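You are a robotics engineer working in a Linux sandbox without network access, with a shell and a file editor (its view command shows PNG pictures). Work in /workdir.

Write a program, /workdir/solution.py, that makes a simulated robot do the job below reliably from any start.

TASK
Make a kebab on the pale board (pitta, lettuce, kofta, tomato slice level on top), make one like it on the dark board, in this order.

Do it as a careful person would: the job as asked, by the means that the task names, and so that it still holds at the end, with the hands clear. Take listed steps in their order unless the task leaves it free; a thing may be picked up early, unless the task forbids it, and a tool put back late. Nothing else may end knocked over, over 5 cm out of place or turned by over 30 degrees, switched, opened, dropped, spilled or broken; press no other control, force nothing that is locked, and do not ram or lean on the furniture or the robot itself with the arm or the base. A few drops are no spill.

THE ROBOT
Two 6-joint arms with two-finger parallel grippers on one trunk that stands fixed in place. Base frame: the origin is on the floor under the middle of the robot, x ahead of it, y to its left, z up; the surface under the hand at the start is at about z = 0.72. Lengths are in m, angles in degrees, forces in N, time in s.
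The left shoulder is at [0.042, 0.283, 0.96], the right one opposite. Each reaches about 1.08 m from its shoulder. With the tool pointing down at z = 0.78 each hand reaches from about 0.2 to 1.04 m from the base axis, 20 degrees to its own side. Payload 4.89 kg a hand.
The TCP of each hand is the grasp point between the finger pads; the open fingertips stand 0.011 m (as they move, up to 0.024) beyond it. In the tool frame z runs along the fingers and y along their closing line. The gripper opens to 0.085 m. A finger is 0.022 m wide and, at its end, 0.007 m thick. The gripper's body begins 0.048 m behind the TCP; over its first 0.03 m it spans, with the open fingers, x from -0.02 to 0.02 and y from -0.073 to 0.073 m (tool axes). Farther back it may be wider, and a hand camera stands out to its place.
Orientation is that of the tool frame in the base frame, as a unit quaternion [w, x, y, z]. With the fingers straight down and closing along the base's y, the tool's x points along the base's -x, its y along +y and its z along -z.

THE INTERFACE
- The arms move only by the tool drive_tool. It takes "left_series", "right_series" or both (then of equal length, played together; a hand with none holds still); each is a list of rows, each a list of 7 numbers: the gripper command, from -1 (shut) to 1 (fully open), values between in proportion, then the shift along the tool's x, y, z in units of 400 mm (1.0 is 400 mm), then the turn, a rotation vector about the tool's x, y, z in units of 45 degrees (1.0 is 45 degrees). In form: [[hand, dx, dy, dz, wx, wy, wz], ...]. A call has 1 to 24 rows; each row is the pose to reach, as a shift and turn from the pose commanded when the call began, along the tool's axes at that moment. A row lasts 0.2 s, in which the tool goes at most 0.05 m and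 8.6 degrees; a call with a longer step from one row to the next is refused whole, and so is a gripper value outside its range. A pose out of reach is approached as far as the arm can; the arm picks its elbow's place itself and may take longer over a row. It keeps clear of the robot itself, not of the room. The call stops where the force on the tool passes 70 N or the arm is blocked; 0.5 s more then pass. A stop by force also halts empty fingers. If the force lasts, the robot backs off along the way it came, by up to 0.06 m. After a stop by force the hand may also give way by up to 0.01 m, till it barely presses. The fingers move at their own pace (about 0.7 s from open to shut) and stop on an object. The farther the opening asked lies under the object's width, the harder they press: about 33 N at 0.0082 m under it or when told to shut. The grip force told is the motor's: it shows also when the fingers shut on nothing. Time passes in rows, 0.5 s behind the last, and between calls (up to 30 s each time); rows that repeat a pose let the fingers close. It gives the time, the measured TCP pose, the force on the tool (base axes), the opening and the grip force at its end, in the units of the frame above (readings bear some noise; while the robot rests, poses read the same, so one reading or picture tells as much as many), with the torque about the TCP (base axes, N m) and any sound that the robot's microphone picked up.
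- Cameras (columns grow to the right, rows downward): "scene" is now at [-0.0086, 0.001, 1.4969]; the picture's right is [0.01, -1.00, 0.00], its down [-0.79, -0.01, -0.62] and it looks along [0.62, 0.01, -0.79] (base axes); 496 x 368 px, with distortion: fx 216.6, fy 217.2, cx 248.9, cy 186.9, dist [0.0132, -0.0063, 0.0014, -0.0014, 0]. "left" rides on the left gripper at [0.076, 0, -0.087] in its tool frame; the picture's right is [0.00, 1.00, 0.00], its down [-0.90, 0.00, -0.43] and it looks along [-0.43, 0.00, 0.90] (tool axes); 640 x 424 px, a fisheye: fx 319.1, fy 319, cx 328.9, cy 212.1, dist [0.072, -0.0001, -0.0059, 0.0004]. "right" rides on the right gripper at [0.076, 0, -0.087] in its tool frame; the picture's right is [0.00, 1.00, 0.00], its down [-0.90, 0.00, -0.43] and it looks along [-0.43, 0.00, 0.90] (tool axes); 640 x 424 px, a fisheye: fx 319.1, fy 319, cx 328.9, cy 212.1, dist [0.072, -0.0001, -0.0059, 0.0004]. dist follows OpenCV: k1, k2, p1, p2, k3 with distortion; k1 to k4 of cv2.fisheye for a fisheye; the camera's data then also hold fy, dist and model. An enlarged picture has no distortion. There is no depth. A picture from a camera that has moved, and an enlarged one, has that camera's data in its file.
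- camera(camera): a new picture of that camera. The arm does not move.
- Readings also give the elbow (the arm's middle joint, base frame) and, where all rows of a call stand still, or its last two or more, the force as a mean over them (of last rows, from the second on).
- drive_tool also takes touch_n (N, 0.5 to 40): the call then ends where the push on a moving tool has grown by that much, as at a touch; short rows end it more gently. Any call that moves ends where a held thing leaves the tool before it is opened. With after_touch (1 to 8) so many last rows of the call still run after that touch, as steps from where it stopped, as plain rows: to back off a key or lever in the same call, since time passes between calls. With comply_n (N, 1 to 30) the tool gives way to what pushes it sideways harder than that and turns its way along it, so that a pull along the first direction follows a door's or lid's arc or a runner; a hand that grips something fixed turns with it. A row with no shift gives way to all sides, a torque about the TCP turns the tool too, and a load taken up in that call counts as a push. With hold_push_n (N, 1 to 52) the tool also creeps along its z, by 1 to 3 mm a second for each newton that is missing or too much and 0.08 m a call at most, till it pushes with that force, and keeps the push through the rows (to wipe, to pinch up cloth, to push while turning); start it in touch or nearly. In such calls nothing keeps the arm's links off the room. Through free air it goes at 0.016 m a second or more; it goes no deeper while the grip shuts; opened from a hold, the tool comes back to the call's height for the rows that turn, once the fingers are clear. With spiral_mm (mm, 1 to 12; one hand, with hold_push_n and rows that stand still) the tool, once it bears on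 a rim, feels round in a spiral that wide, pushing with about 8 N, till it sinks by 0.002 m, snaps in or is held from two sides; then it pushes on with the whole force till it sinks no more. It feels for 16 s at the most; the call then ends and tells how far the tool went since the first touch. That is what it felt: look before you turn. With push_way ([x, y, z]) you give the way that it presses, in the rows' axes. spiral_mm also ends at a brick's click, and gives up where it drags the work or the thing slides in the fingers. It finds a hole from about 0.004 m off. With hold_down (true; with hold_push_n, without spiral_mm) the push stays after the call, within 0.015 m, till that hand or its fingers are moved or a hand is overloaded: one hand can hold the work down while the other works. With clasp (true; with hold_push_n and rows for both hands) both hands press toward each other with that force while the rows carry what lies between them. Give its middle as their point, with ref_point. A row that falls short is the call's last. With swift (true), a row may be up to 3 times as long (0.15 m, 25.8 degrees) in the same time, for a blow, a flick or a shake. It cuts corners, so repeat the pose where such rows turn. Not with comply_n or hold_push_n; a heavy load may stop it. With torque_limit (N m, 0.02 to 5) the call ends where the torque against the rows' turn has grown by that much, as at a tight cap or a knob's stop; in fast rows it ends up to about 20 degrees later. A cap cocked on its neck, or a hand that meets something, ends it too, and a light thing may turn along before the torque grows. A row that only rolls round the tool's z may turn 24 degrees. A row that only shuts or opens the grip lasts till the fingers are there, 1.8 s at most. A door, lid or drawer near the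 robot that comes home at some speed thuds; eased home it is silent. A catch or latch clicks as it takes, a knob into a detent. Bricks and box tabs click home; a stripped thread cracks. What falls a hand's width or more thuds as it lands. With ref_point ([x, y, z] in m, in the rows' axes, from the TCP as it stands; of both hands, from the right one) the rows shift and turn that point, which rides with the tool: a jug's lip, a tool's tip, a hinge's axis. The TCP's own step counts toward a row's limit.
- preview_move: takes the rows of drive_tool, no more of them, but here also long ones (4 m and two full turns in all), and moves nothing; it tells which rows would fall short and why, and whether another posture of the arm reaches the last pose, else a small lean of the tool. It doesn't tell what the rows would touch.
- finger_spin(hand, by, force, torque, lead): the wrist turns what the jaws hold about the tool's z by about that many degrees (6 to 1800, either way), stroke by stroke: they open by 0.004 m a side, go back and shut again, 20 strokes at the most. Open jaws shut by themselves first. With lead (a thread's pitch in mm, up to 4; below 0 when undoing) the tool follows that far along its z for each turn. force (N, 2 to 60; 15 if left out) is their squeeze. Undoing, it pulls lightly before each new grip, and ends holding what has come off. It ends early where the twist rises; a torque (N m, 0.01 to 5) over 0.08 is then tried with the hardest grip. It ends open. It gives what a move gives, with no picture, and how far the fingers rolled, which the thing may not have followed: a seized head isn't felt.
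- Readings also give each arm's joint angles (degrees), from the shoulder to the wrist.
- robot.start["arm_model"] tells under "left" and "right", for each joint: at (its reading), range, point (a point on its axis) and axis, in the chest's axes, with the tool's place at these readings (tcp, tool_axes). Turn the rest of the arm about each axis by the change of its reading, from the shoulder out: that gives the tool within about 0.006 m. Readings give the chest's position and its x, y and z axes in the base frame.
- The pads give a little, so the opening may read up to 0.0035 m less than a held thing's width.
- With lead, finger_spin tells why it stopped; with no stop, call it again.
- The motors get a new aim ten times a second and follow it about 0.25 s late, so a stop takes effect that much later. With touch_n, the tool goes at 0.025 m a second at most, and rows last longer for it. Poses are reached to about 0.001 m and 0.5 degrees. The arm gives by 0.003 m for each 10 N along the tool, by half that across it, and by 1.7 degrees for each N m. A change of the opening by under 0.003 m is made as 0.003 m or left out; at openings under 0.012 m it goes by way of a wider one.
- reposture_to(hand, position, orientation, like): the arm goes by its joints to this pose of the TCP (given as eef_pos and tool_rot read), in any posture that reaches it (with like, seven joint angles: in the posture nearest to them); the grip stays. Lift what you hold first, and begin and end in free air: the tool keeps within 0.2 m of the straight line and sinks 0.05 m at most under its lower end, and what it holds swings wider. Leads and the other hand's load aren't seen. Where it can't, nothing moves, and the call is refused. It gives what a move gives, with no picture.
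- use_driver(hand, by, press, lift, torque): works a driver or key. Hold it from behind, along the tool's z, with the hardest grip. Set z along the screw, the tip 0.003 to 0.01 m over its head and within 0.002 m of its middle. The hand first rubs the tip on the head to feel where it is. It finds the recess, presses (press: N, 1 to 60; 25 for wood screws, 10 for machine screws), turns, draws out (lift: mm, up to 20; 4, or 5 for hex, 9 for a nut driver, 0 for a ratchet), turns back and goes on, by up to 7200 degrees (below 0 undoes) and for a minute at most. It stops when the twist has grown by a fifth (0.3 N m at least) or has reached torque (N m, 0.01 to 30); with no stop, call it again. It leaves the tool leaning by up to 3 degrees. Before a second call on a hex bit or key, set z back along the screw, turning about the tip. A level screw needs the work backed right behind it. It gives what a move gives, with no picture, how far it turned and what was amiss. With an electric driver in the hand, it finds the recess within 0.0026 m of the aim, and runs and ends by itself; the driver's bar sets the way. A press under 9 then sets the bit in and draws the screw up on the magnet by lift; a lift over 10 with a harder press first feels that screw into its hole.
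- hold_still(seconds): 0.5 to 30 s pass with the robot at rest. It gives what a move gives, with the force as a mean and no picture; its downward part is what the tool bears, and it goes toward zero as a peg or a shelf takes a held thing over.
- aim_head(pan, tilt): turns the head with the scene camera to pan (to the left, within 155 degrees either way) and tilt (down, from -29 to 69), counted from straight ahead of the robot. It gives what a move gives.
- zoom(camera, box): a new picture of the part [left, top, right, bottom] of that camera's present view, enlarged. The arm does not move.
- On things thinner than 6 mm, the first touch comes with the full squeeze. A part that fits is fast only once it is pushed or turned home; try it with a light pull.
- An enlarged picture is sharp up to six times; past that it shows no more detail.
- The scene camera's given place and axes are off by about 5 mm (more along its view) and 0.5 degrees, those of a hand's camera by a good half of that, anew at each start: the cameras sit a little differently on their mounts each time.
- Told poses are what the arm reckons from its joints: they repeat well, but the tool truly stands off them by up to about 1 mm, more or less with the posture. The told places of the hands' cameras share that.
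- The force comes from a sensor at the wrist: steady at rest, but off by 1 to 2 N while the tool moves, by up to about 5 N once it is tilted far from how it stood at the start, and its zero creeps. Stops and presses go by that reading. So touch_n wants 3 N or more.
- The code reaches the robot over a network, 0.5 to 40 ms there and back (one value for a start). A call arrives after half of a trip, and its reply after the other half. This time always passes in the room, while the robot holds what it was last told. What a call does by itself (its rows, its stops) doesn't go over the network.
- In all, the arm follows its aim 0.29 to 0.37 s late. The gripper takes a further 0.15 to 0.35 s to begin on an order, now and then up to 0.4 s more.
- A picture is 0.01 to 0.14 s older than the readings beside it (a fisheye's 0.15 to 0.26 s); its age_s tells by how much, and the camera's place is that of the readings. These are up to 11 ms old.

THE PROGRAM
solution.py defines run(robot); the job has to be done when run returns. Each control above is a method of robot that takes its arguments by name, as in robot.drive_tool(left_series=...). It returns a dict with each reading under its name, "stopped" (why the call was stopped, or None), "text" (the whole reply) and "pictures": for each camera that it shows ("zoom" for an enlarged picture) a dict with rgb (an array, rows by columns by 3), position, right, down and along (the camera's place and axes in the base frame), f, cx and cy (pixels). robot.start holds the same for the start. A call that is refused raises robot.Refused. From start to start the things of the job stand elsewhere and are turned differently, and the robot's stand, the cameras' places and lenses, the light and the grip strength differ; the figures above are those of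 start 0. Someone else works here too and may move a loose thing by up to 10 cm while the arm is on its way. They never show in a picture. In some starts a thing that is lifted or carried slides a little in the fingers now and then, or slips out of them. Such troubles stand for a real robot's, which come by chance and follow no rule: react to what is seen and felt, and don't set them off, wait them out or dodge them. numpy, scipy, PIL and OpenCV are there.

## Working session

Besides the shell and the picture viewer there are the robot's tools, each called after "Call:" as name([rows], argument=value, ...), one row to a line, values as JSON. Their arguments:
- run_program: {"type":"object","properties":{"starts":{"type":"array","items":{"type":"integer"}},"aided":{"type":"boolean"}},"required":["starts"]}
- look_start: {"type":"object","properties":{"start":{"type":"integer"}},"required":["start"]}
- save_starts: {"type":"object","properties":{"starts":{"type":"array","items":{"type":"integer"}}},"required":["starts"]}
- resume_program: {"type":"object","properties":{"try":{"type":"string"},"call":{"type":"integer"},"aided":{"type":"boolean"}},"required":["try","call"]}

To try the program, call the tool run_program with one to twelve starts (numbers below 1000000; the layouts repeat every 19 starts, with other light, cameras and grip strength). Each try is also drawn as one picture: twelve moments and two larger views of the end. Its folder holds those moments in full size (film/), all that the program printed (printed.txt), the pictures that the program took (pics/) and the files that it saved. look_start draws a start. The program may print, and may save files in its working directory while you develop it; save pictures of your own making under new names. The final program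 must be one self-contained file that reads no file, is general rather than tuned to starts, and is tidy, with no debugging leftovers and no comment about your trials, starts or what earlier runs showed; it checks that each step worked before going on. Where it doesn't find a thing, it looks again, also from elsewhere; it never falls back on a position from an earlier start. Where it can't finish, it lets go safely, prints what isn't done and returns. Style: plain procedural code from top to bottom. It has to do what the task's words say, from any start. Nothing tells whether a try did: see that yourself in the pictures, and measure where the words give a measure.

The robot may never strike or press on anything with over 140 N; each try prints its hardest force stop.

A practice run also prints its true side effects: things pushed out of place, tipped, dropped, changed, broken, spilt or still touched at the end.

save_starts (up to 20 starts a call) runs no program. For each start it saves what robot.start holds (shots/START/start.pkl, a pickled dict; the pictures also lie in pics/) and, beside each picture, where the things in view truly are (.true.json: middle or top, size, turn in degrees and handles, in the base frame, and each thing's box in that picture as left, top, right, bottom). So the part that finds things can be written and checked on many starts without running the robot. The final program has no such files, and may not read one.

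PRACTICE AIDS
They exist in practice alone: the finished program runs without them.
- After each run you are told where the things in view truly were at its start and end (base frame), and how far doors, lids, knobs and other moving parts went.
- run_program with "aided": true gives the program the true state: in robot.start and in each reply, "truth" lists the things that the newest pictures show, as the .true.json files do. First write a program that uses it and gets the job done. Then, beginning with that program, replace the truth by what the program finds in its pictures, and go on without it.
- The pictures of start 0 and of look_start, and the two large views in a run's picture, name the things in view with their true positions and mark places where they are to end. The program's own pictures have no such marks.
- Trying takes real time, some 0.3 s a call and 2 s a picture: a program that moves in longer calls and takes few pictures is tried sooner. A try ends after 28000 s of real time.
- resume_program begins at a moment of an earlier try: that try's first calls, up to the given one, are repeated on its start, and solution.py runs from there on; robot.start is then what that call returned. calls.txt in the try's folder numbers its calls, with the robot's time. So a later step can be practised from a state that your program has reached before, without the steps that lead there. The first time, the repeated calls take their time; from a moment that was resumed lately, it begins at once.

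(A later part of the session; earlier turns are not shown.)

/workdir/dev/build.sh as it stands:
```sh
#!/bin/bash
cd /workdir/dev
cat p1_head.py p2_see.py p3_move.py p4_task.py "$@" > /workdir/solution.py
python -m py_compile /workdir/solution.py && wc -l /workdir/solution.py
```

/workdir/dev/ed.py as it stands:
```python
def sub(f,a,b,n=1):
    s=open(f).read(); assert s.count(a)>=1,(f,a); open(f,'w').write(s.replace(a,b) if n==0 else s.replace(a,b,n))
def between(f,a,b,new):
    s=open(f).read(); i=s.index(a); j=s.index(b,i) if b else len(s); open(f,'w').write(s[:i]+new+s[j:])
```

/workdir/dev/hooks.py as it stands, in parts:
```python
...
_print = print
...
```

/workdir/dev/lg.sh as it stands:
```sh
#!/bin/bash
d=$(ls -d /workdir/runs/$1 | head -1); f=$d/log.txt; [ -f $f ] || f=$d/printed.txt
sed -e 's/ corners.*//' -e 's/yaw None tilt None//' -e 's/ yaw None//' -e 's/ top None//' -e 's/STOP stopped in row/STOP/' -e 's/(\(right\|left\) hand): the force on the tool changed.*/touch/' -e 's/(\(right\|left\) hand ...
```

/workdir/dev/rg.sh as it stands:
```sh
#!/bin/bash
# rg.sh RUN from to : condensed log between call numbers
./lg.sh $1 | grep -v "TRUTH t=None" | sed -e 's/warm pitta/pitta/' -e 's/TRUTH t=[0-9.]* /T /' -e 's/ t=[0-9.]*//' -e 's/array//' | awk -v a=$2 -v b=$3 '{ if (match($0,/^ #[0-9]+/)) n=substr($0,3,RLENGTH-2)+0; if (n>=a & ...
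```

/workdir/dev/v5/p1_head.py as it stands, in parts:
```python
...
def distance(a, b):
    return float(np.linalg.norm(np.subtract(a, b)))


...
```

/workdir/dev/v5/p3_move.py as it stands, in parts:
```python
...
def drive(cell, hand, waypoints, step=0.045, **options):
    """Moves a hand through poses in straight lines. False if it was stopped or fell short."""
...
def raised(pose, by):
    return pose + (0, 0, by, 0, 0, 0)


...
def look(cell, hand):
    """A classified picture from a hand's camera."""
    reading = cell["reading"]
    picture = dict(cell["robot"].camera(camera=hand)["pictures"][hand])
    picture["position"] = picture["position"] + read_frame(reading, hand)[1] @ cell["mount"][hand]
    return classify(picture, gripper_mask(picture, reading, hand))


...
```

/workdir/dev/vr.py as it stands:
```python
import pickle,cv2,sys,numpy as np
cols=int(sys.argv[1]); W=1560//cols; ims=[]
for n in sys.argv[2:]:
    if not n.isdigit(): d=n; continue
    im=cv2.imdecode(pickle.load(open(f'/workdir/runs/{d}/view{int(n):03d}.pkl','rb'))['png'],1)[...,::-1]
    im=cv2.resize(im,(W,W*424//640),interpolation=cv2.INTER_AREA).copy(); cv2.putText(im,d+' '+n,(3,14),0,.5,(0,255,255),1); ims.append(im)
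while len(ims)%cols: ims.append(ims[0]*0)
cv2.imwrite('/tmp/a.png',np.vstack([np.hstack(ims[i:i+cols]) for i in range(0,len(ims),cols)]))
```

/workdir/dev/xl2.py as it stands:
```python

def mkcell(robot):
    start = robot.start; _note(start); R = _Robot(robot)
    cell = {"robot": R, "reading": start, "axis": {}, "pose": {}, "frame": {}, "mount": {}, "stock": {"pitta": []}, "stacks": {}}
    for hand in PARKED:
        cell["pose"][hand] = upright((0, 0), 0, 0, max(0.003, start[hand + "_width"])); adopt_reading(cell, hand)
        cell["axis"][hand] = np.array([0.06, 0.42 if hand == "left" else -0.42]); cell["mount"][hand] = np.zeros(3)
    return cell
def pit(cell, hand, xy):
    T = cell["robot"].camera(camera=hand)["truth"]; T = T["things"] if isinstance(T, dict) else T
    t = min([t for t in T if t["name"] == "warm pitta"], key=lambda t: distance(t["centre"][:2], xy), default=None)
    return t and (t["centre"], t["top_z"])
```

Call:
run_program(starts=[26,36,20,27,40,43,49,50,51,52,56,42], aided=true)

```text
start 26: the program ran to its end; ended at 308 s after 196 calls; force stops 0; side effects: none; picture: runs/053_start26/film.png
truly, at the start (base frame, m): warm pitta middle [0.573, 0.475, 0.751]; warm pitta middle [0.762, 0.42, 0.751]; cos lettuce leaf middle [0.714, -0.296, 0.732], turned -92.0 degrees; cos lettuce leaf middle [0.813, -0.299, 0.732], turned -92.0 degrees; lamb kofta middle [0.56, -0.294, 0.734]; lamb kofta middle [0.632, -0.299, 0.733]; tomato slice middle [0.779, 0.096, 0.729]; tomato slice middle [0.792, 0.021, 0.729]; pale board middle [0.475, 0.214, 0.729], turned -125.0 degrees; dark board middle [0.517, -0.028, 0.729], turned 169.0 degrees; white fillings tray middle [0.691, -0.297, 0.726], turned -92.0 degrees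; slatted trivet middle [0.573, 0.474, 0.734], turned -90.0 degrees; white tomato dish middle [0.786, 0.059, 0.724], turned -80.0 degrees; slatted trivet middle [0.762, 0.421, 0.734], turned -61.0 degrees
truly, at the end (base frame, m): warm pitta middle [0.475, 0.209, 0.741]; warm pitta middle [0.514, -0.031, 0.741]; cos lettuce leaf middle [0.469, 0.208, 0.75], turned -118.0 degrees; cos lettuce leaf middle [0.52, -0.033, 0.749], turned 172.0 degrees; lamb kofta middle [0.519, -0.035, 0.755]; lamb kofta middle [0.467, 0.204, 0.756]; tomato slice middle [0.515, -0.032, 0.769]; tomato slice middle [0.469, 0.207, 0.769]; pale board middle [0.475, 0.214, 0.729], turned -125.0 degrees; dark board middle [0.517, -0.028, 0.729], turned 169.0 degrees; slatted trivet middle [0.573, 0.474, 0.734], turned -90.0 degrees; slatted trivet middle [0.762, 0.421, 0.734], turned -61.0 degrees
Both kebabs are made.

start 36: the program ran to its end; ended at 285 s after 195 calls; force stops 0; side effects: none; picture: runs/053_start36/film.png
truly, at the start (base frame, m): warm pitta middle [0.568, 0.327, 0.751]; warm pitta middle [0.81, 0.268, 0.751]; cos lettuce leaf middle [0.717, -0.449, 0.732], turned -97.0 degrees; cos lettuce leaf middle [0.815, -0.461, 0.732], turned -97.0 degrees; lamb kofta middle [0.564, -0.433, 0.734]; lamb kofta middle [0.635, -0.444, 0.733]; tomato slice middle [0.831, -0.029, 0.729]; tomato slice middle [0.875, -0.092, 0.729]; pale board middle [0.599, 0.062, 0.729], turned 8.0 degrees; dark board middle [0.559, -0.156, 0.729], turned 84.0 degrees; white fillings tray middle [0.694, -0.447, 0.726], turned -97.0 degrees; slatted trivet middle [0.568, 0.326, 0.734], turned -103.0 degrees; slatted trivet middle [0.81, 0.268, 0.734], turned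 -124.0 degrees
truly, at the end (base frame, m): warm pitta middle [0.601, 0.065, 0.743]; warm pitta middle [0.56, -0.147, 0.741]; cos lettuce leaf middle [0.59, 0.063, 0.75], turned 177.0 degrees; cos lettuce leaf middle [0.56, -0.152, 0.75], turned -96.0 degrees; lamb kofta middle [0.558, -0.151, 0.756]; lamb kofta middle [0.587, 0.063, 0.756]; tomato slice middle [0.589, 0.063, 0.769]; tomato slice middle [0.556, -0.151, 0.769]; pale board middle [0.599, 0.062, 0.729], turned 8.0 degrees; dark board middle [0.559, -0.156, 0.729], turned 84.0 degrees; slatted trivet middle [0.568, 0.326, 0.734], turned -103.0 degrees; white fillings tray middle [0.694, -0.447, 0.726], turned -97.0 degrees
Both kebabs are made.

start 20: the program ran to its end; ended at 329 s after 212 calls; force stops 0; side effects: none; picture: runs/053_start20/film.png
truly, at the start (base frame, m): warm pitta middle [0.484, 0.404, 0.751]; warm pitta middle [0.777, 0.371, 0.751]; cos lettuce leaf middle [0.535, -0.346, 0.732], turned -105.0 degrees; cos lettuce leaf middle [0.631, -0.371, 0.732], turned -105.0 degrees; lamb kofta middle [0.386, -0.31, 0.734]; lamb kofta middle [0.455, -0.33, 0.733]; tomato slice middle [0.723, 0.197, 0.729]; tomato slice middle [0.736, 0.122, 0.729]; pale board middle [0.435, 0.21, 0.729], turned -25.0 degrees; dark board middle [0.461, -0.011, 0.729], turned 178.0 degrees; slatted trivet middle [0.484, 0.403, 0.734], turned -55.0 degrees; white fillings tray middle [0.513, -0.341, 0.726], turned -105.0 degrees; slatted trivet middle [0.777, 0.372, 0.734], turned -80.0 degrees; white tomato dish middle [0.729, 0.159, 0.724], turned -80.0 degrees
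truly, at the end (base frame, m): warm pitta middle [0.431, 0.206, 0.741]; warm pitta middle [0.447, -0.015, 0.741]; cos lettuce leaf middle [0.454, -0.016, 0.749], turned 178.0 degrees; cos lettuce leaf middle [0.425, 0.206, 0.75], turned 154.0 degrees; lamb kofta middle [0.454, -0.015, 0.756]; lamb kofta middle [0.426, 0.207, 0.756]; tomato slice middle [0.452, -0.016, 0.769]; tomato slice middle [0.422, 0.209, 0.769]; pale board middle [0.435, 0.21, 0.729], turned -25.0 degrees; dark board middle [0.461, -0.011, 0.729], turned 178.0 degrees; slatted trivet middle [0.484, 0.403, 0.734], turned -55.0 degrees; white fillings tray middle [0.513, -0.341, 0.726], turned -105.0 degrees
Both kebabs are made.

start 27: the program ran to its end; ended at 315 s after 205 calls; force stops 0; side effects: none; picture: runs/053_start27/film.png
truly, at the start (base frame, m): warm pitta middle [0.474, 0.328, 0.751]; warm pitta middle [0.748, 0.235, 0.751]; cos lettuce leaf middle [0.556, -0.409, 0.732], turned -85.0 degrees; cos lettuce leaf middle [0.654, -0.4, 0.732], turned -85.0 degrees; lamb kofta middle [0.403, -0.424, 0.734]; lamb kofta middle [0.475, -0.421, 0.733]; tomato slice middle [0.767, 0.066, 0.729]; tomato slice middle [0.732, -0.001, 0.729]; pale board middle [0.568, 0.085, 0.729], turned -95.0 degrees; dark board middle [0.452, -0.161, 0.729], turned 98.0 degrees; white fillings tray middle [0.533, -0.412, 0.726], turned -85.0 degrees; slatted trivet middle [0.748, 0.236, 0.734], turned -73.0 degrees; slatted trivet middle [0.473, 0.327, 0.734], turned -114.0 degrees; white tomato dish middle [0.749, 0.033, 0.724], turned -117.0 degrees
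truly, at the end (base frame, m): warm pitta middle [0.45, -0.161, 0.741]; warm pitta middle [0.565, 0.089, 0.741]; cos lettuce leaf middle [0.56, 0.085, 0.749], turned -93.0 degrees; cos lettuce leaf middle [0.454, -0.163, 0.75], turned -79.0 degrees; lamb kofta middle [0.449, -0.163, 0.757]; lamb kofta middle [0.559, 0.081, 0.755]; tomato slice middle [0.449, -0.16, 0.771]; tomato slice middle [0.559, 0.088, 0.769]; pale board middle [0.568, 0.085, 0.729], turned -95.0 degrees; dark board middle [0.452, -0.161, 0.729], turned 98.0 degrees; white fillings tray middle [0.533, -0.412, 0.726], turned -85.0 degrees; slatted trivet middle [0.474, 0.327, 0.734], turned -114.0 degrees
Both kebabs are made.

start 40: the program ran to its end; ended at 317 s after 202 calls; force stops 0; side effects: none; picture: runs/053_start40/film.png
truly, at the start (base frame, m): warm pitta middle [0.536, 0.471, 0.751]; warm pitta middle [0.807, 0.341, 0.751]; cos lettuce leaf middle [0.621, -0.28, 0.732], turned -89.0 degrees; cos lettuce leaf middle [0.72, -0.278, 0.732], turned -89.0 degrees; lamb kofta middle [0.468, -0.286, 0.734]; lamb kofta middle [0.539, -0.287, 0.733]; tomato slice middle [0.878, 0.063, 0.729]; tomato slice middle [0.841, -0.003, 0.729]; pale board middle [0.487, 0.238, 0.729], turned 93.0 degrees; dark board middle [0.678, -0.035, 0.729], turned -88.0 degrees; white fillings tray middle [0.598, -0.282, 0.726], turned -89.0 degrees; slatted trivet middle [0.536, 0.47, 0.734], turned -70.0 degrees; slatted trivet middle [0.808, 0.341, 0.734], turned -123.0 degrees; white tomato dish middle [0.859, 0.03, 0.724], turned -120.0 degrees
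truly, at the end (base frame, m): warm pitta middle [0.482, 0.24, 0.741]; warm pitta middle [0.675, -0.027, 0.741]; cos lettuce leaf middle [0.482, 0.245, 0.75], turned -84.0 degrees; cos lettuce leaf middle [0.675, -0.03, 0.749], turned -92.0 degrees; lamb kofta middle [0.673, -0.03, 0.756]; lamb kofta middle [0.485, 0.24, 0.756]; tomato slice middle [0.673, -0.03, 0.769]; tomato slice middle [0.486, 0.24, 0.77]; pale board middle [0.487, 0.238, 0.729], turned 93.0 degrees; dark board middle [0.678, -0.035, 0.729], turned -88.0 degrees; slatted trivet middle [0.536, 0.47, 0.734], turned -70.0 degrees; white fillings tray middle [0.598, -0.282, 0.726], turned -89.0 degrees
Both kebabs are made.

start 43: the program ran to its end; ended at 396 s after 282 calls; force stops 0; side effects: none; picture: runs/053_start43/film.png
truly, at the start (base frame, m): warm pitta middle [0.676, 0.364, 0.751]; warm pitta middle [0.861, 0.327, 0.751]; cos lettuce leaf middle [0.702, -0.382, 0.732], turned -89.0 degrees; cos lettuce leaf middle [0.801, -0.381, 0.732], turned -89.0 degrees; lamb kofta middle [0.549, -0.386, 0.734]; lamb kofta middle [0.62, -0.388, 0.733]; tomato slice middle [0.913, 0.127, 0.729]; tomato slice middle [0.872, 0.062, 0.729]; pale board middle [0.635, 0.163, 0.729], turned 2.0 degrees; dark board middle [0.605, -0.088, 0.729], turned -40.0 degrees; white fillings tray middle [0.679, -0.384, 0.726], turned -89.0 degrees; slatted trivet middle [0.676, 0.364, 0.734], turned -97.0 degrees
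truly, at the end (base frame, m): warm pitta middle [0.637, 0.167, 0.742]; warm pitta middle [0.574, -0.106, 0.74]; cos lettuce leaf middle [0.629, 0.169, 0.75], turned -175.0 degrees; cos lettuce leaf middle [0.499, -0.108, 0.738], turned -80.0 degrees; lamb kofta middle [0.56, -0.192, 0.73]; lamb kofta middle [0.63, 0.17, 0.756]; tomato slice middle [0.913, 0.127, 0.729]; tomato slice middle [0.622, 0.171, 0.769]; pale board middle [0.635, 0.163, 0.729], turned 2.0 degrees; dark board middle [0.605, -0.088, 0.729], turned -40.0 degrees; slatted trivet middle [0.676, 0.364, 0.734], turned -97.0 degrees; white fillings tray middle [0.679, -0.384, 0.726], turned -89.0 degrees
Not done: the kebab on the dark board lacks its kofta and all that comes after it.

start 49: the program ran to its end; ended at 300 s after 200 calls; force stops 0; side effects: none; picture: runs/053_start49/film.png
truly, at the start (base frame, m): warm pitta middle [0.551, 0.322, 0.751]; warm pitta middle [0.789, 0.342, 0.751]; cos lettuce leaf middle [0.555, -0.316, 0.732], turned -93.0 degrees; cos lettuce leaf middle [0.653, -0.322, 0.732], turned -93.0 degrees; lamb kofta middle [0.401, -0.311, 0.734]; lamb kofta middle [0.473, -0.318, 0.733]; tomato slice middle [0.721, 0.11, 0.729]; tomato slice middle [0.696, 0.038, 0.729]; pale board middle [0.322, 0.132, 0.729], turned -6.0 degrees; dark board middle [0.387, -0.064, 0.729], turned 6.0 degrees; slatted trivet middle [0.551, 0.322, 0.734], turned -91.0 degrees; slatted trivet middle [0.789, 0.343, 0.734], turned -71.0 degrees; white fillings tray middle [0.532, -0.317, 0.726], turned -93.0 degrees; white tomato dish middle [0.708, 0.074, 0.724], turned -109.0 degrees
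truly, at the end (base frame, m): warm pitta middle [0.325, 0.131, 0.741]; warm pitta middle [0.375, -0.067, 0.741]; cos lettuce leaf middle [0.376, -0.066, 0.75], turned -176.0 degrees; cos lettuce leaf middle [0.324, 0.128, 0.75], turned 172.0 degrees; lamb kofta middle [0.376, -0.065, 0.756]; lamb kofta middle [0.331, 0.127, 0.755]; tomato slice middle [0.375, -0.066, 0.769]; tomato slice middle [0.322, 0.128, 0.769]; pale board middle [0.322, 0.132, 0.729], turned -6.0 degrees; dark board middle [0.387, -0.064, 0.729], turned 6.0 degrees; slatted trivet middle [0.551, 0.322, 0.734], turned -91.0 degrees; white fillings tray middle [0.532, -0.317, 0.726], turned -93.0 degrees
Both kebabs are made.

start 50: the program ran to its end; ended at 284 s after 191 calls; force stops 0; side effects: none; picture: runs/053_start50/film.png
truly, at the start (base frame, m): warm pitta middle [0.572, 0.267, 0.751]; warm pitta middle [0.826, 0.259, 0.751]; cos lettuce leaf middle [0.708, -0.441, 0.732], turned -110.0 degrees; cos lettuce leaf middle [0.801, -0.475, 0.732], turned -110.0 degrees; lamb kofta middle [0.563, -0.39, 0.734]; lamb kofta middle [0.629, -0.418, 0.733]; tomato slice middle [0.846, -0.039, 0.729]; tomato slice middle [0.831, -0.113, 0.729]; pale board middle [0.572, 0.072, 0.729], turned -174.0 degrees; dark board middle [0.558, -0.138, 0.729], turned -83.0 degrees; white fillings tray middle [0.686, -0.434, 0.726], turned -110.0 degrees; slatted trivet middle [0.571, 0.266, 0.734], turned -110.0 degrees; slatted trivet middle [0.826, 0.26, 0.734], turned -58.0 degrees; white tomato dish middle [0.839, -0.076, 0.724], turned -102.0 degrees
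truly, at the end (base frame, m): warm pitta middle [0.578, 0.072, 0.741]; warm pitta middle [0.557, -0.141, 0.741]; cos lettuce leaf middle [0.58, 0.073, 0.75], turned -172.0 degrees; cos lettuce leaf middle [0.558, -0.14, 0.75], turned -83.0 degrees; lamb kofta middle [0.556, -0.142, 0.756]; lamb kofta middle [0.575, 0.072, 0.756]; tomato slice middle [0.576, 0.072, 0.769]; tomato slice middle [0.555, -0.139, 0.77]; pale board middle [0.572, 0.072, 0.729], turned -174.0 degrees; dark board middle [0.558, -0.138, 0.729], turned -83.0 degrees; white fillings tray middle [0.686, -0.434, 0.726], turned -110.0 degrees; slatted trivet middle [0.571, 0.266, 0.734], turned -110.0 degrees
Both kebabs are made.

start 51: the program ran to its end; ended at 306 s after 192 calls; force stops 0; side effects: none; picture: runs/053_start51/film.png
truly, at the start (base frame, m): warm pitta middle [0.46, 0.426, 0.751]; warm pitta middle [0.752, 0.332, 0.751]; cos lettuce leaf middle [0.565, -0.298, 0.732], turned -89.0 degrees; cos lettuce leaf middle [0.663, -0.296, 0.732], turned -89.0 degrees; lamb kofta middle [0.411, -0.303, 0.734]; lamb kofta middle [0.482, -0.304, 0.733]; tomato slice middle [0.739, 0.0, 0.729]; tomato slice middle [0.766, -0.071, 0.729]; pale board middle [0.535, 0.196, 0.729], turned -134.0 degrees; dark board middle [0.568, -0.061, 0.729], turned -92.0 degrees; slatted trivet middle [0.752, 0.332, 0.734], turned -121.0 degrees; white fillings tray middle [0.541, -0.3, 0.726], turned -89.0 degrees; slatted trivet middle [0.459, 0.425, 0.734], turned -60.0 degrees; white tomato dish middle [0.753, -0.035, 0.724], turned -70.0 degrees
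truly, at the end (base frame, m): warm pitta middle [0.543, 0.206, 0.741]; warm pitta middle [0.568, -0.057, 0.741]; cos lettuce leaf middle [0.54, 0.204, 0.75], turned -133.0 degrees; cos lettuce leaf middle [0.568, -0.058, 0.75], turned -97.0 degrees; lamb kofta middle [0.566, -0.058, 0.756]; lamb kofta middle [0.538, 0.199, 0.756]; tomato slice middle [0.54, 0.199, 0.769]; tomato slice middle [0.567, -0.062, 0.769]; pale board middle [0.535, 0.196, 0.729], turned -134.0 degrees; dark board middle [0.568, -0.061, 0.729], turned -92.0 degrees; slatted trivet middle [0.459, 0.425, 0.734], turned -60.0 degrees; white fillings tray middle [0.541, -0.3, 0.726], turned -89.0 degrees
Both kebabs are made.

start 52: the program ran to its end; ended at 315 s after 196 calls; force stops 0; side effects: none; picture: runs/053_start52/film.png
truly, at the start (base frame, m): warm pitta middle [0.64, 0.43, 0.751]; warm pitta middle [0.827, 0.376, 0.751]; cos lettuce leaf middle [0.717, -0.347, 0.732], turned -105.0 degrees; cos lettuce leaf middle [0.812, -0.373, 0.732], turned -105.0 degrees; lamb kofta middle [0.568, -0.311, 0.734]; lamb kofta middle [0.636, -0.332, 0.733]; tomato slice middle [0.792, 0.169, 0.729]; tomato slice middle [0.811, 0.096, 0.729]; pale board middle [0.584, 0.162, 0.729], turned 75.0 degrees; dark board middle [0.525, -0.071, 0.729], turned 11.0 degrees; white fillings tray middle [0.694, -0.343, 0.726], turned -105.0 degrees; slatted trivet middle [0.64, 0.429, 0.734], turned -92.0 degrees; slatted trivet middle [0.827, 0.377, 0.734], turned -93.0 degrees; white tomato dish middle [0.801, 0.133, 0.724], turned -76.0 degrees
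truly, at the end (base frame, m): warm pitta middle [0.582, 0.16, 0.741]; warm pitta middle [0.524, -0.074, 0.741]; cos lettuce leaf middle [0.583, 0.159, 0.75], turned -106.0 degrees; cos lettuce leaf middle [0.527, -0.073, 0.749], turned -165.0 degrees; lamb kofta middle [0.524, -0.073, 0.756]; lamb kofta middle [0.585, 0.154, 0.756]; tomato slice middle [0.522, -0.075, 0.769]; tomato slice middle [0.588, 0.155, 0.769]; pale board middle [0.584, 0.162, 0.729], turned 75.0 degrees; dark board middle [0.525, -0.071, 0.729], turned 11.0 degrees; slatted trivet middle [0.64, 0.429, 0.734], turned -92.0 degrees; white fillings tray middle [0.694, -0.343, 0.726], turned -105.0 degrees
Both kebabs are made.

start 56: the program ran to its end; ended at 286 s after 190 calls; force stops 0; side effects: none; picture: runs/053_start56/film.png
truly, at the start (base frame, m): warm pitta middle [0.475, 0.263, 0.751]; warm pitta middle [0.791, 0.201, 0.751]; cos lettuce leaf middle [0.576, -0.473, 0.732], turned -87.0 degrees; cos lettuce leaf middle [0.674, -0.468, 0.732], turned -87.0 degrees; lamb kofta middle [0.422, -0.483, 0.734]; lamb kofta middle [0.494, -0.482, 0.733]; tomato slice middle [0.749, 0.018, 0.729]; tomato slice middle [0.751, -0.058, 0.729]; pale board middle [0.534, 0.03, 0.729], turned -37.0 degrees; dark board middle [0.496, -0.221, 0.729], turned 29.0 degrees; white fillings tray middle [0.553, -0.475, 0.726], turned -87.0 degrees; slatted trivet middle [0.475, 0.263, 0.734], turned -97.0 degrees; slatted trivet middle [0.791, 0.201, 0.734], turned -93.0 degrees; white tomato dish middle [0.75, -0.02, 0.724], turned -89.0 degrees
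truly, at the end (base frame, m): warm pitta middle [0.53, 0.024, 0.741]; warm pitta middle [0.5, -0.217, 0.741]; cos lettuce leaf middle [0.496, -0.216, 0.75], turned 29.0 degrees; cos lettuce leaf middle [0.528, 0.023, 0.749], turned -38.0 degrees; lamb kofta middle [0.497, -0.213, 0.756]; lamb kofta middle [0.532, 0.021, 0.756]; tomato slice middle [0.53, 0.025, 0.769]; tomato slice middle [0.498, -0.214, 0.769]; pale board middle [0.534, 0.03, 0.729], turned -37.0 degrees; dark board middle [0.496, -0.221, 0.729], turned 29.0 degrees; white fillings tray middle [0.553, -0.475, 0.726], turned -87.0 degrees; slatted trivet middle [0.475, 0.263, 0.734], turned -97.0 degrees
Both kebabs are made.

start 42: the program ran to its end; ended at 348 s after 556 calls; force stops 0; side effects: none; picture: runs/053_start42/film.png
truly, at the start (base frame, m): warm pitta middle [0.583, 0.417, 0.751]; warm pitta middle [0.894, 0.389, 0.751]; cos lettuce leaf middle [0.871, -0.24, 0.732], turned -106.0 degrees; cos lettuce leaf middle [0.965, -0.268, 0.732], turned -106.0 degrees; lamb kofta middle [0.722, -0.201, 0.734]; lamb kofta middle [0.79, -0.223, 0.733]; tomato slice middle [0.863, 0.1, 0.729]; tomato slice middle [0.863, 0.024, 0.729]; pale board middle [0.616, 0.194, 0.729], turned 171.0 degrees; dark board middle [0.478, -0.022, 0.729], turned 8.0 degrees; slatted trivet middle [0.582, 0.416, 0.734], turned -121.0 degrees; slatted trivet middle [0.894, 0.389, 0.734], turned -123.0 degrees; white fillings tray middle [0.848, -0.236, 0.726], turned -106.0 degrees
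truly, at the end (base frame, m): warm pitta middle [0.611, 0.195, 0.741]; warm pitta middle [0.479, -0.022, 0.741]; cos lettuce leaf middle [0.616, 0.192, 0.75], turned 175.0 degrees; cos lettuce leaf middle [0.476, -0.025, 0.749], turned -161.0 degrees; lamb kofta middle [0.474, -0.024, 0.756]; lamb kofta middle [0.611, 0.191, 0.756]; tomato slice middle [0.475, -0.023, 0.769]; tomato slice middle [0.61, 0.19, 0.769]; pale board middle [0.616, 0.194, 0.729], turned 171.0 degrees; dark board middle [0.478, -0.022, 0.729], turned 8.0 degrees; slatted trivet middle [0.582, 0.416, 0.734], turned -121.0 degrees
Both kebabs are made.
```

```bash
cd /workdir/dev; mkdir -p v6; cp p1_head.py p2_see.py p3_move.py p4_task.py v6/; python sm.py '053_*'; grep -n "add_layer" ../runs/053_start43/log.txt
```

```text
053_start20 34.3N | miss#56 7.5N LOST#65 carryfail#65 4.3N | 4.8N | 4.2N | 10.2N | 5.1N | 5.8N | 4.4N |  |  | t=329.4
053_start26 23.6N | 4.5N | 5.2N | 3.6N | 24.5N | miss#141 3.6N | 5.1N | 3.8N |  |  | t=308.4
053_start27 2.4N unsure#42 slide | 4.3N | 4.2N | 3.3N | 14.9N | miss#147 3.1N | 4.6N | 3.7N |  |  | t=314.5
053_start36 18.9N unsure#42 | 5.1N | 4.9N | 4.1N | 10.5N | miss#141 2.9N | 5.2N | 3.7N |  |  | t=285.0
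053_start40 2.8N | 4.3N | 4.4N | 3.7N | 17.8N | miss#147 3.2N | 5.3N | 3.5N |  |  | t=317.4
053_start42 5.3N | 5.0N | 4.0N | 4.1N | miss#215 miss#335 6.1N | miss#501 3.3N | 5.0N | 4.0N |  |  | t=347.7
053_start43 26.7N | 4.7N | 3.8N | 4.2N | 5.2N | miss#141 5.0N | 5.9N miss#182 miss#190 miss#193 miss#201 miss#212 miss#215 miss#223 2.5N carryfail#232 nogrip#250 miss#250 nogrip#267 miss#267 2.4N LOST#278 carryfail#278 | Not done: the kebab on the dark board lacks its kofta and al t=395.5
053_start49 15.0N | miss#57 3.0N | 3.8N | 3.8N | 2.8N | 3.4N | 4.3N | 3.4N |  |  | t=299.7
053_start50 16.7N | 4.7N | 4.6N | 3.7N | 3.7N | miss#138 2.4N | 5.2N | 3.5N |  |  | t=283.9
053_start51 5.4N | 5.0N | 4.3N | 4.7N | 6.5N | miss#139 3.1N | 5.4N | 4.8N |  |  | t=306.2
053_start52 7.3N | 4.9N | 4.2N | 4.1N | 9.6N | miss#141 3.9N | 5.6N | 4.2N |  |  | t=314.6
053_start56 5.5N | miss#50 5.4N | 4.4N | 4.0N | 6.4N | 5.4N | 5.3N | 4.2N |  |  | t=286.3
93: add_layer: True
129: add_layer: True
164: add_layer: True
201: add_layer: True
261: add_layer: True
314: add_layer: True
587: add_layer: False
```

```bash
cd /workdir/dev; ./rg.sh 053_start43 141 200 75
```

```text
 #141 r x1 p [0.7874, -0.3859, 0.7683] w 0.0852 gf 0.0 
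 pick_filling: None
 #142 r x3 p [0.803, -0.4092, 0.834] w 0.0852 gf 0.1 
 spot: lettuce [ 0.795 -0.379] yaw 90 z 0.7240 fit 0.85 | err [2. 1.] tz 0.732 yaw -90.0
 choose_grip: {cost: 0.602, along: -0.006, turn: 0, width: 0.078, across: 0.0, opening: 0.085}
 #144 r x3 p [0.7951, -0.3848, 0.7749] w 0.0852 gf 0.1 
 spot: lettuce [ 0.795 -0.379] yaw 89 z 0.7240 fit 0.84 | err [2. 1.] tz 0.732 yaw -90.0
 #146 r x1 p [0.7949, -0.385, 0.756] w 0.0852 gf 0.1 
 #147 r x11 p [0.795, -0.3849, 0.7369] w 0.0852 gf 0.4 STOP 9 touch
 T leaf [0.797, -0.38, 0.732] yaw -91.0 tilt 2
 #148 r x1 p [0.7951, -0.3847, 0.742] w 0.0852 gf 0.1 
 #149 r x1 p [0.795, -0.3846, 0.743] w 0.0764 gf 5.0 
 pick_filling: lettuce [ 0.795 -0.379] yaw 89 z 0.7259 fit 0.84 | err [-2. 1.] tz 0.732 yaw -92.0
 #150 r x10 p [0.5451, -0.2056, 0.8348] w 0.076 gf 4.4 
 T leaf [0.543, -0.201, 0.823] yaw -41.0 tilt 2
 follow_stack: True pitta [ 0.6034 -0.0906] yaw 140 z 0.7380 fit 0.62 | err [ 0.4 -0.6] tz 0.741
 approach_stack: True
 slid: None
 #152 r x5 p [0.6077, -0.0941, 0.7838] w 0.076 gf 4.8 
 T leaf [0.605, -0.09, 0.773] yaw -41.0 tilt 2
 #153 r x6 p [0.6076, -0.0949, 0.7623] w 0.076 gf 4.4 
 T leaf [0.605, -0.09, 0.751] yaw -41.0 tilt 2
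 #154 r x1 p [0.6076, -0.0949, 0.7623] w 0.0852 gf 0.0 
 #155 r x3 p [0.6073, -0.0948, 0.7926] w 0.0852 gf 0.0 
 #156 r x2 p [0.6254, -0.1099, 0.8565] w 0.0852 gf 0.1 
 spot: lettuce [ 0.6054 -0.0896] yaw 139 z 0.7450 fit 0.85 | err [1.4 0.4] tz 0.751 yaw -41.0
 lies_right: True
 add_layer: True
 #158 r x8 p [0.5554, -0.4166, 0.8349] w 0.0852 gf 0.1 
 spot: kofta [ 0.55 -0.384] yaw 90 z 0.7240 fit 0.60 | err [1. 2.] tz 0.734
 choose_grip: {cost: 0.035, along: 0, turn: 0, width: 0.042, across: -0.002, opening: 0.054}
 #160 r x3 p [0.5513, -0.3837, 0.7837] w 0.0544 gf 0.1 
 spot: kofta [ 0.55 -0.385] yaw 90 z 0.7240 fit 0.56 | err [1. 1.] tz 0.734
 #162 r x1 p [0.5513, -0.3851, 0.7661] w 0.0544 gf 0.2 
 #163 r x11 p [0.5516, -0.3851, 0.7439] w 0.0544 gf 0.2 STOP 10 touch
 #164 r x1 p [0.5516, -0.3852, 0.7517] w 0.0544 gf 0.0 
 #165 r x1 p [0.5513, -0.3848, 0.7521] w 0.0319 gf 5.9 
 pick_filling: kofta [ 0.552 -0.385] yaw 90 z 0.7240 fit 0.56 | err [2. 1.] tz 0.734
 #166 r x10 p [0.5462, -0.204, 0.8435] w 0.0316 gf 4.5 
 T lamb kofta [0.547, -0.206, 0.819] top 0.835
 follow_stack: True lettuce [ 0.6054 -0.0896] yaw 139 z 0.7450 fit 0.85 | err [1.4 0.4] tz 0.751 yaw -41.0
 approach_stack: True
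 slid: None
 #168 r x4 p [0.605, -0.0895, 0.8011] w 0.0316 gf 3.6 
 T lamb kofta [0.605, -0.091, 0.777] top 0.792
 #169 r x6 p [0.6049, -0.0897, 0.7787] w 0.0316 gf 4.3 
 T leaf [0.603, -0.086, 0.751] yaw -36.0 tilt 4
 T lamb kofta [0.606, -0.092, 0.758] top 0.77
 #170 r x1 p [0.6049, -0.0897, 0.7787] w 0.0536 gf 0.1 
 #171 r x3 p [0.6047, -0.09, 0.8083] w 0.0536 gf 0.0 
 T pitta [0.587, -0.1, 0.741] top 0.75
 T leaf [0.541, -0.089, 0.756] yaw -67.0 tilt 17
 T lamb kofta [0.549, -0.106, 0.76] top 0.776
 #172 r x3 p [0.6276, -0.1092, 0.8611] w 0.0852 gf 0.0 
 T pitta [0.58, -0.1, 0.741] top 0.747
 T leaf [0.528, -0.088, 0.756] yaw -63.0 tilt 16
 T lamb kofta [0.535, -0.106, 0.762] top 0.778
 spot: None
 #174 r x4 p [0.6276, -0.1094, 1.0005] w 0.0852 gf 0.1 
 spot: kofta [ 0.5344 -0.1046] yaw 132 z 0.7380 fit 0.37 | err [-0.6 0.4] tz 0.763
 #176 r x4 p [0.5536, -0.1275, 0.8492] w 0.0852 gf 0.1 
 spot: kofta [ 0.5344 -0.1016] yaw 131 z 0.7380 fit 0.39 | err [-0.6 4.4] tz 0.762
 choose_grip: {cost: 1.831, along: 0, turn: 0, width: 0.042, across: 0.0, opening: 0.058}
 #178 r x3 p [0.5343, -0.1012, 0.7974] w 0.0583 gf 0.0 
 spot: kofta [ 0.5344 -0.1046] yaw 127 z 0.7380 fit 0.43 | err [-0.6 1.4] tz 0.762
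 #180 r x1 p [0.5345, -0.104, 0.7815] w 0.0588 gf 2.0 
 T leaf [0.529, -0.092, 0.753] yaw -65.0 tilt 10
 T lamb kofta [0.538, -0.108, 0.76] top 0.776
 #181 r x11 p [0.5347, -0.1042, 0.7813] w 0.0583 gf 0.1 STOP 3 touch
 #182 r x1 p [0.5332, -0.1046, 0.8051] w 0.0583 gf 0.0 
 T leaf [0.524, -0.09, 0.754] yaw -59.0 tilt 16
 pick_filling: None
 #183 r x2 p [0.553, -0.1248, 0.8479] w 0.0852 gf 0.1 
 T lamb kofta [0.534, -0.111, 0.762] top 0.779
 spot: kofta [ 0.5344 -0.1086] yaw 133 z 0.7380 fit 0.40 | err [0.4 2.4] tz 0.761
```

```bash
cd /workdir/dev; grep -n "#16[89] \|#17[012] " -A3 ../runs/053_start43/log.txt | cut -c1-200 | head -24; python vr.py 3 053_start43 157 167 173 175 177 179
```

```text
337:  #168 t=272.9 r rows 4 p [0.605, -0.0895, 0.8011] F [0.2, 0.0, -0.6] w 0.0316 gf 3.6   
338-      TRUTH t=272.9 lamb kofta [0.605, -0.091, 0.777] yaw None tilt None top 0.792 corners [[0.57, -0.042, 0.773], [0.552, -0.072, 0.78], [0.638, -0.143, 0.762], [0.656, -0.116, 0.769]]
339:  #169 t=274.7 r rows 6 p [0.6049, -0.0897, 0.7787] F [1.0, 0.2, -0.6] w 0.0316 gf 4.3 {'touch_n': 3}  
340-      TRUTH t=274.7 cos lettuce leaf [0.603, -0.086, 0.751] yaw -36.0 tilt 4 top None
341-      TRUTH t=274.7 lamb kofta [0.606, -0.092, 0.758] yaw None tilt None top 0.77 corners [[0.569, -0.042, 0.759], [0.552, -0.074, 0.762], [0.642, -0.144, 0.755], [0.658, -0.115, 0.76]]
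342:  #170 t=275.9 r rows 1 p [0.6049, -0.0897, 0.7787] F [0.8, 0.6, -0.3] w 0.0536 gf 0.1   
343:  #171 t=277.1 r rows 3 p [0.6047, -0.09, 0.8083] F [0.3, 0.9, -0.1] w 0.0536 gf 0.0   
344-      TRUTH t=277.1 warm pitta [0.587, -0.1, 0.741] yaw None tilt None top 0.75 corners [[0.583, -0.021, 0.741], [0.523, -0.056, 0.74], [0.591, -0.173, 0.741], [0.634, -0.158, 0.742]]
345-      TRUTH t=277.1 cos lettuce leaf [0.541, -0.089, 0.756] yaw -67.0 tilt 17 top None
346-      TRUTH t=277.1 lamb kofta [0.549, -0.106, 0.76] yaw None tilt None top 0.776 corners [[0.534, -0.048, 0.767], [0.507, -0.071, 0.764], [0.564, -0.165, 0.754], [0.59, -0.136, 0.746]]
--
348:  #172 t=279.0 r rows 3 p [0.6276, -0.1092, 0.8611] F [0.8, 1.1, -0.5] w 0.0852 gf 0.0   
349-      TRUTH t=279.0 warm pitta [0.58, -0.1, 0.741] yaw None tilt None top 0.747 corners [[0.597, -0.027, 0.741], [0.522, -0.05, 0.739], [0.567, -0.166, 0.739], [0.619, -0.167, 0.742]]
350-      TRUTH t=279.0 cos lettuce leaf [0.528, -0.088, 0.756] yaw -63.0 tilt 16 top None
351-      TRUTH t=279.0 lamb kofta [0.535, -0.106, 0.762] yaw None tilt None top 0.778 corners [[0.514, -0.05, 0.764], [0.49, -0.076, 0.769], [0.552, -0.163, 0.748], [0.578, -0.134, 0.745]]
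```

View /tmp/a.png

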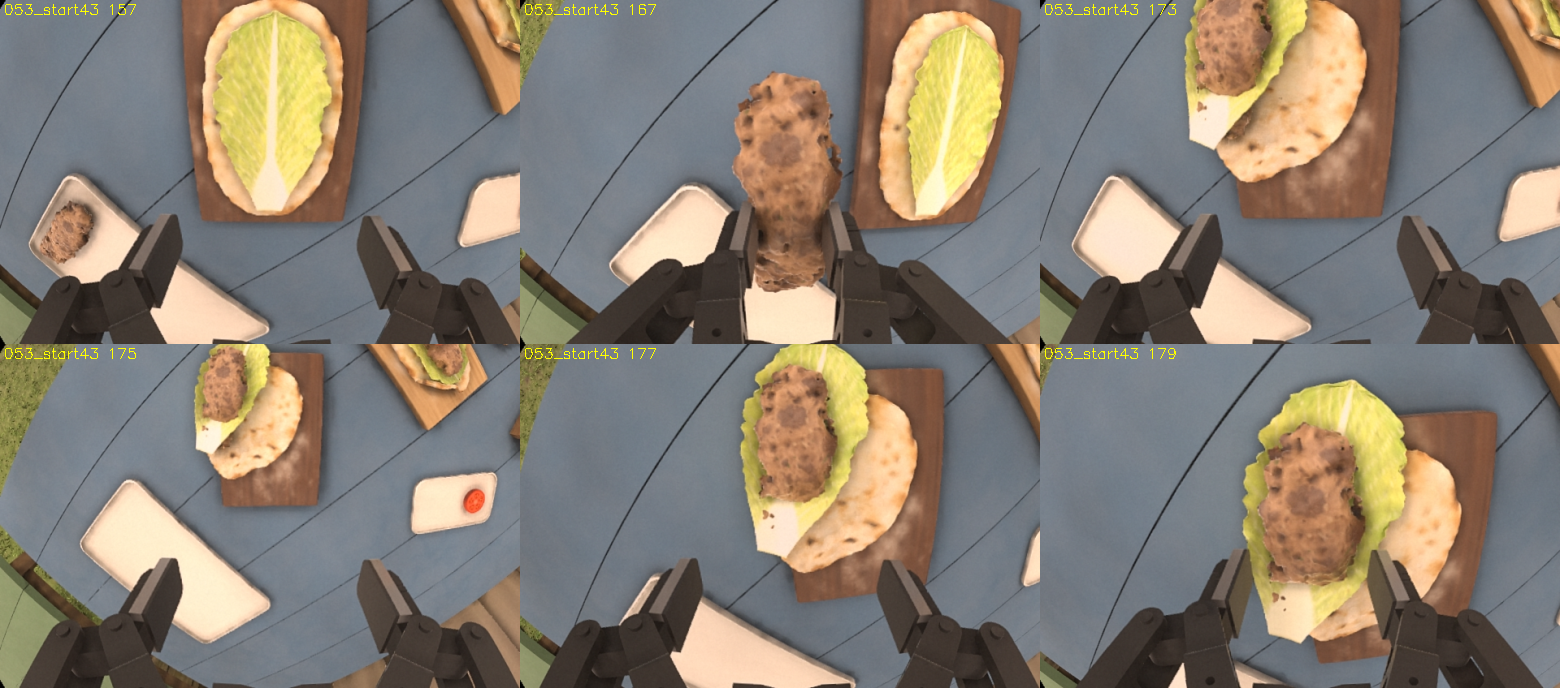

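```bash
cd /workdir/dev; cat xl2.py > e33.py; cat >> e33.py <<'E'
def show(cell, tag, hand="right"):
    r = cell["robot"].camera(camera=hand); T = r["truth"]; T = T["things"] if isinstance(T, dict) else T; here = cell["pose"][hand][:2]
    s = tag
    for name in ("warm pitta", "cos lettuce leaf", "lamb kofta"):
        t = min([t for t in T if t["name"] == name], key=lambda t: distance(t["centre"][:2], here), default=None)
        if t: s += f" {t['centre']}" + (f" {t['yaw']} {t['tilt']}" if t.get("yaw") is not None else "")
    _print(s, cell["reading"][hand + "_force"])
def run(robot):
    cell = mkcell(robot); hand = "right"
    show(cell, "start")
    for k in range(4):
        cell["reading"] = robot.hold_still(seconds=1); show(cell, f"wait{k}")
    look(cell, hand)
    for k in range(6):
        drive(cell, hand, [raised(cell["pose"][hand], 0.005)]); show(cell, f"up{k}")
    look(cell, hand)
E
./build.sh hooks.py e33.py
```

```text
1156 /workdir/solution.py
```

Call:
resume_program(try="053_start43", call=170, aided=true)

```text
start 43: the program ran to its end; ended at 287 s after 23 calls; force stops 0; side effects: none; picture: runs/054_start43/film.png
truly, at the start (base frame, m): warm pitta middle [0.676, 0.364, 0.751]; warm pitta middle [0.861, 0.327, 0.751]; cos lettuce leaf middle [0.702, -0.382, 0.732], turned -89.0 degrees; cos lettuce leaf middle [0.801, -0.381, 0.732], turned -89.0 degrees; lamb kofta middle [0.549, -0.386, 0.734]; lamb kofta middle [0.62, -0.388, 0.733]; tomato slice middle [0.913, 0.127, 0.729]; tomato slice middle [0.872, 0.062, 0.729]; pale board middle [0.635, 0.163, 0.729], turned 2.0 degrees; dark board middle [0.605, -0.088, 0.729], turned -40.0 degrees; white fillings tray middle [0.679, -0.384, 0.726], turned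 -89.0 degrees; slatted trivet middle [0.676, 0.364, 0.734], turned -97.0 degrees
truly, at the end (base frame, m): warm pitta middle [0.637, 0.167, 0.742]; warm pitta middle [0.606, -0.09, 0.741]; cos lettuce leaf middle [0.629, 0.169, 0.75], turned -175.0 degrees; cos lettuce leaf middle [0.604, -0.085, 0.75], turned -34.0 degrees; lamb kofta middle [0.605, -0.09, 0.756]; lamb kofta middle [0.63, 0.17, 0.756]; tomato slice middle [0.913, 0.127, 0.729]; tomato slice middle [0.622, 0.171, 0.769]; pale board middle [0.635, 0.163, 0.729], turned 2.0 degrees; dark board middle [0.605, -0.088, 0.729], turned -40.0 degrees; white fillings tray middle [0.679, -0.384, 0.726], turned -89.0 degrees; white tomato dish middle [0.893, 0.094, 0.724], turned -122.0 degrees; slatted trivet middle [0.676, 0.364, 0.734], turned -97.0 degrees
start [0.606, -0.089, 0.741] [0.603, -0.086, 0.75] -35.0 4 [0.605, -0.091, 0.756] [0.8, 0.6, -0.3]
wait0 [0.606, -0.089, 0.741] [0.604, -0.085, 0.75] -34.0 2 [0.605, -0.09, 0.756] [0.8, 0.6, -0.2]
wait1 [0.606, -0.09, 0.741] [0.604, -0.085, 0.75] -34.0 2 [0.605, -0.09, 0.756] [0.7, 0.9, 0.1]
wait2 [0.606, -0.09, 0.741] [0.604, -0.085, 0.75] -34.0 2 [0.605, -0.09, 0.756] [1.0, 0.6, 0.0]
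wait3 [0.606, -0.09, 0.741] [0.604, -0.085, 0.75] -34.0 2 [0.605, -0.09, 0.756] [0.5, 0.7, 0.0]
up0 [0.606, -0.09, 0.741] [0.604, -0.085, 0.749] -34.0 2 [0.605, -0.09, 0.756] [0.2, 0.4, -0.9]
up1 [0.606, -0.09, 0.741] [0.604, -0.085, 0.75] -34.0 2 [0.605, -0.09, 0.756] [0.6, 0.5, -0.1]
up2 [0.606, -0.09, 0.741] [0.604, -0.085, 0.75] -34.0 2 [0.605, -0.09, 0.756] [0.4, 0.5, -0.2]
up3 [0.606, -0.09, 0.741] [0.604, -0.085, 0.75] -34.0 2 [0.605, -0.09, 0.756] [0.1, -0.2, 0.0]
up4 [0.606, -0.09, 0.741] [0.604, -0.085, 0.75] -34.0 2 [0.605, -0.09, 0.756] [0.8, 0.6, 0.5]
up5 [0.606, -0.09, 0.741] [0.604, -0.085, 0.75] -34.0 2 [0.605, -0.09, 0.756] [0.6, 0.3, 0.1]
```

```bash
cd /workdir/dev; python - <<'E'
from ed import *
between('e33.py','def run(robot)',None,'''def run(robot):
    cell = mkcell(robot); hand = "right"; cell["pose"][hand][5] = 0.053
    drive(cell, hand, [raised(cell["pose"][hand], 0.03)], step=0.0149); show(cell, "up")
    for k in range(4):
        cell["reading"] = robot.hold_still(seconds=1); show(cell, f"wait{k}")
    look(cell, hand)
''')
E
./build.sh hooks.py e33.py; grep -h "TRUTH.*\(leaf\|kofta\)" ../runs/053_start43/log.txt | sed -n '/t=279/,$p' | sed -e 's/ corners.*//' -e 's/yaw None tilt None//' -e 's/ top None//' | cut -c13-90 | head -20
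```

```text
1153 /workdir/solution.py
t=279.0 cos lettuce leaf [0.528, -0.088, 0.756] yaw -63.0 tilt 16
t=279.0 lamb kofta [0.535, -0.106, 0.762]  top 0.778
t=284.7 cos lettuce leaf [0.529, -0.092, 0.753] yaw -65.0 tilt 10
t=284.7 lamb kofta [0.538, -0.108, 0.76]  top 0.776
t=286.7 cos lettuce leaf [0.524, -0.09, 0.754] yaw -59.0 tilt 16
t=288.4 lamb kofta [0.534, -0.111, 0.762]  top 0.779
t=290.7 lamb kofta [0.54, -0.104, 0.761]  top 0.777
t=292.6 cos lettuce leaf [0.529, -0.097, 0.77] yaw -38.0 tilt 51
t=292.6 lamb kofta [0.546, -0.104, 0.766]  top 0.79
t=294.2 cos lettuce leaf [0.524, -0.092, 0.768] yaw -36.0 tilt 43
t=294.2 lamb kofta [0.546, -0.097, 0.766]  top 0.787
t=296.1 cos lettuce leaf [0.511, -0.103, 0.76] yaw -47.0 tilt 20
t=296.1 lamb kofta [0.531, -0.109, 0.764]  top 0.782
t=297.5 cos lettuce leaf [0.508, -0.107, 0.758] yaw -51.0 tilt 17
t=297.5 lamb kofta [0.526, -0.114, 0.763]  top 0.782
t=301.0 cos lettuce leaf [0.503, -0.113, 0.754] yaw -57.0 tilt 24
t=301.0 lamb kofta [0.519, -0.122, 0.761]  top 0.782
t=302.0 cos lettuce leaf [0.503, -0.12, 0.75] yaw -60.0 tilt 39
t=302.0 lamb kofta [0.519, -0.129, 0.756]  top 0.786
t=304.3 cos lettuce leaf [0.498, -0.122, 0.746] yaw -58.0 tilt 37
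```

Call:
resume_program(try="053_start43", call=170, aided=true)

```text
start 43: the program ran to its end; ended at 283 s after 11 calls; force stops 0; side effects: none; picture: runs/055_start43/film.png
truly, at the start (base frame, m): warm pitta middle [0.676, 0.364, 0.751]; warm pitta middle [0.861, 0.327, 0.751]; cos lettuce leaf middle [0.702, -0.382, 0.732], turned -89.0 degrees; cos lettuce leaf middle [0.801, -0.381, 0.732], turned -89.0 degrees; lamb kofta middle [0.549, -0.386, 0.734]; lamb kofta middle [0.62, -0.388, 0.733]; tomato slice middle [0.913, 0.127, 0.729]; tomato slice middle [0.872, 0.062, 0.729]; pale board middle [0.635, 0.163, 0.729], turned 2.0 degrees; dark board middle [0.605, -0.088, 0.729], turned -40.0 degrees; white fillings tray middle [0.679, -0.384, 0.726], turned -89.0 degrees; slatted trivet middle [0.676, 0.364, 0.734], turned -97.0 degrees
truly, at the end (base frame, m): warm pitta middle [0.637, 0.167, 0.742]; warm pitta middle [0.606, -0.09, 0.741]; cos lettuce leaf middle [0.629, 0.169, 0.75], turned -175.0 degrees; cos lettuce leaf middle [0.604, -0.085, 0.749], turned -35.0 degrees; lamb kofta middle [0.605, -0.09, 0.756]; lamb kofta middle [0.63, 0.17, 0.756]; tomato slice middle [0.913, 0.127, 0.729]; tomato slice middle [0.622, 0.171, 0.769]; pale board middle [0.635, 0.163, 0.729], turned 2.0 degrees; dark board middle [0.605, -0.088, 0.729], turned -40.0 degrees; white fillings tray middle [0.679, -0.384, 0.726], turned -89.0 degrees; white tomato dish middle [0.893, 0.094, 0.724], turned -122.0 degrees; slatted trivet middle [0.676, 0.364, 0.734], turned -97.0 degrees
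up [0.606, -0.09, 0.741] [0.604, -0.085, 0.75] -35.0 2 [0.605, -0.09, 0.756] [0.5, 0.1, -0.4]
wait0 [0.606, -0.09, 0.741] [0.604, -0.085, 0.749] -35.0 2 [0.605, -0.09, 0.756] [0.9, 0.5, -0.5]
wait1 [0.606, -0.09, 0.741] [0.604, -0.085, 0.749] -35.0 2 [0.605, -0.09, 0.756] [0.4, 0.4, -0.7]
wait2 [0.606, -0.09, 0.741] [0.604, -0.085, 0.749] -35.0 2 [0.605, -0.09, 0.756] [0.2, 0.3, -0.4]
wait3 [0.606, -0.09, 0.741] [0.604, -0.085, 0.749] -35.0 2 [0.605, -0.09, 0.756] [0.4, 0.6, -0.5]
```

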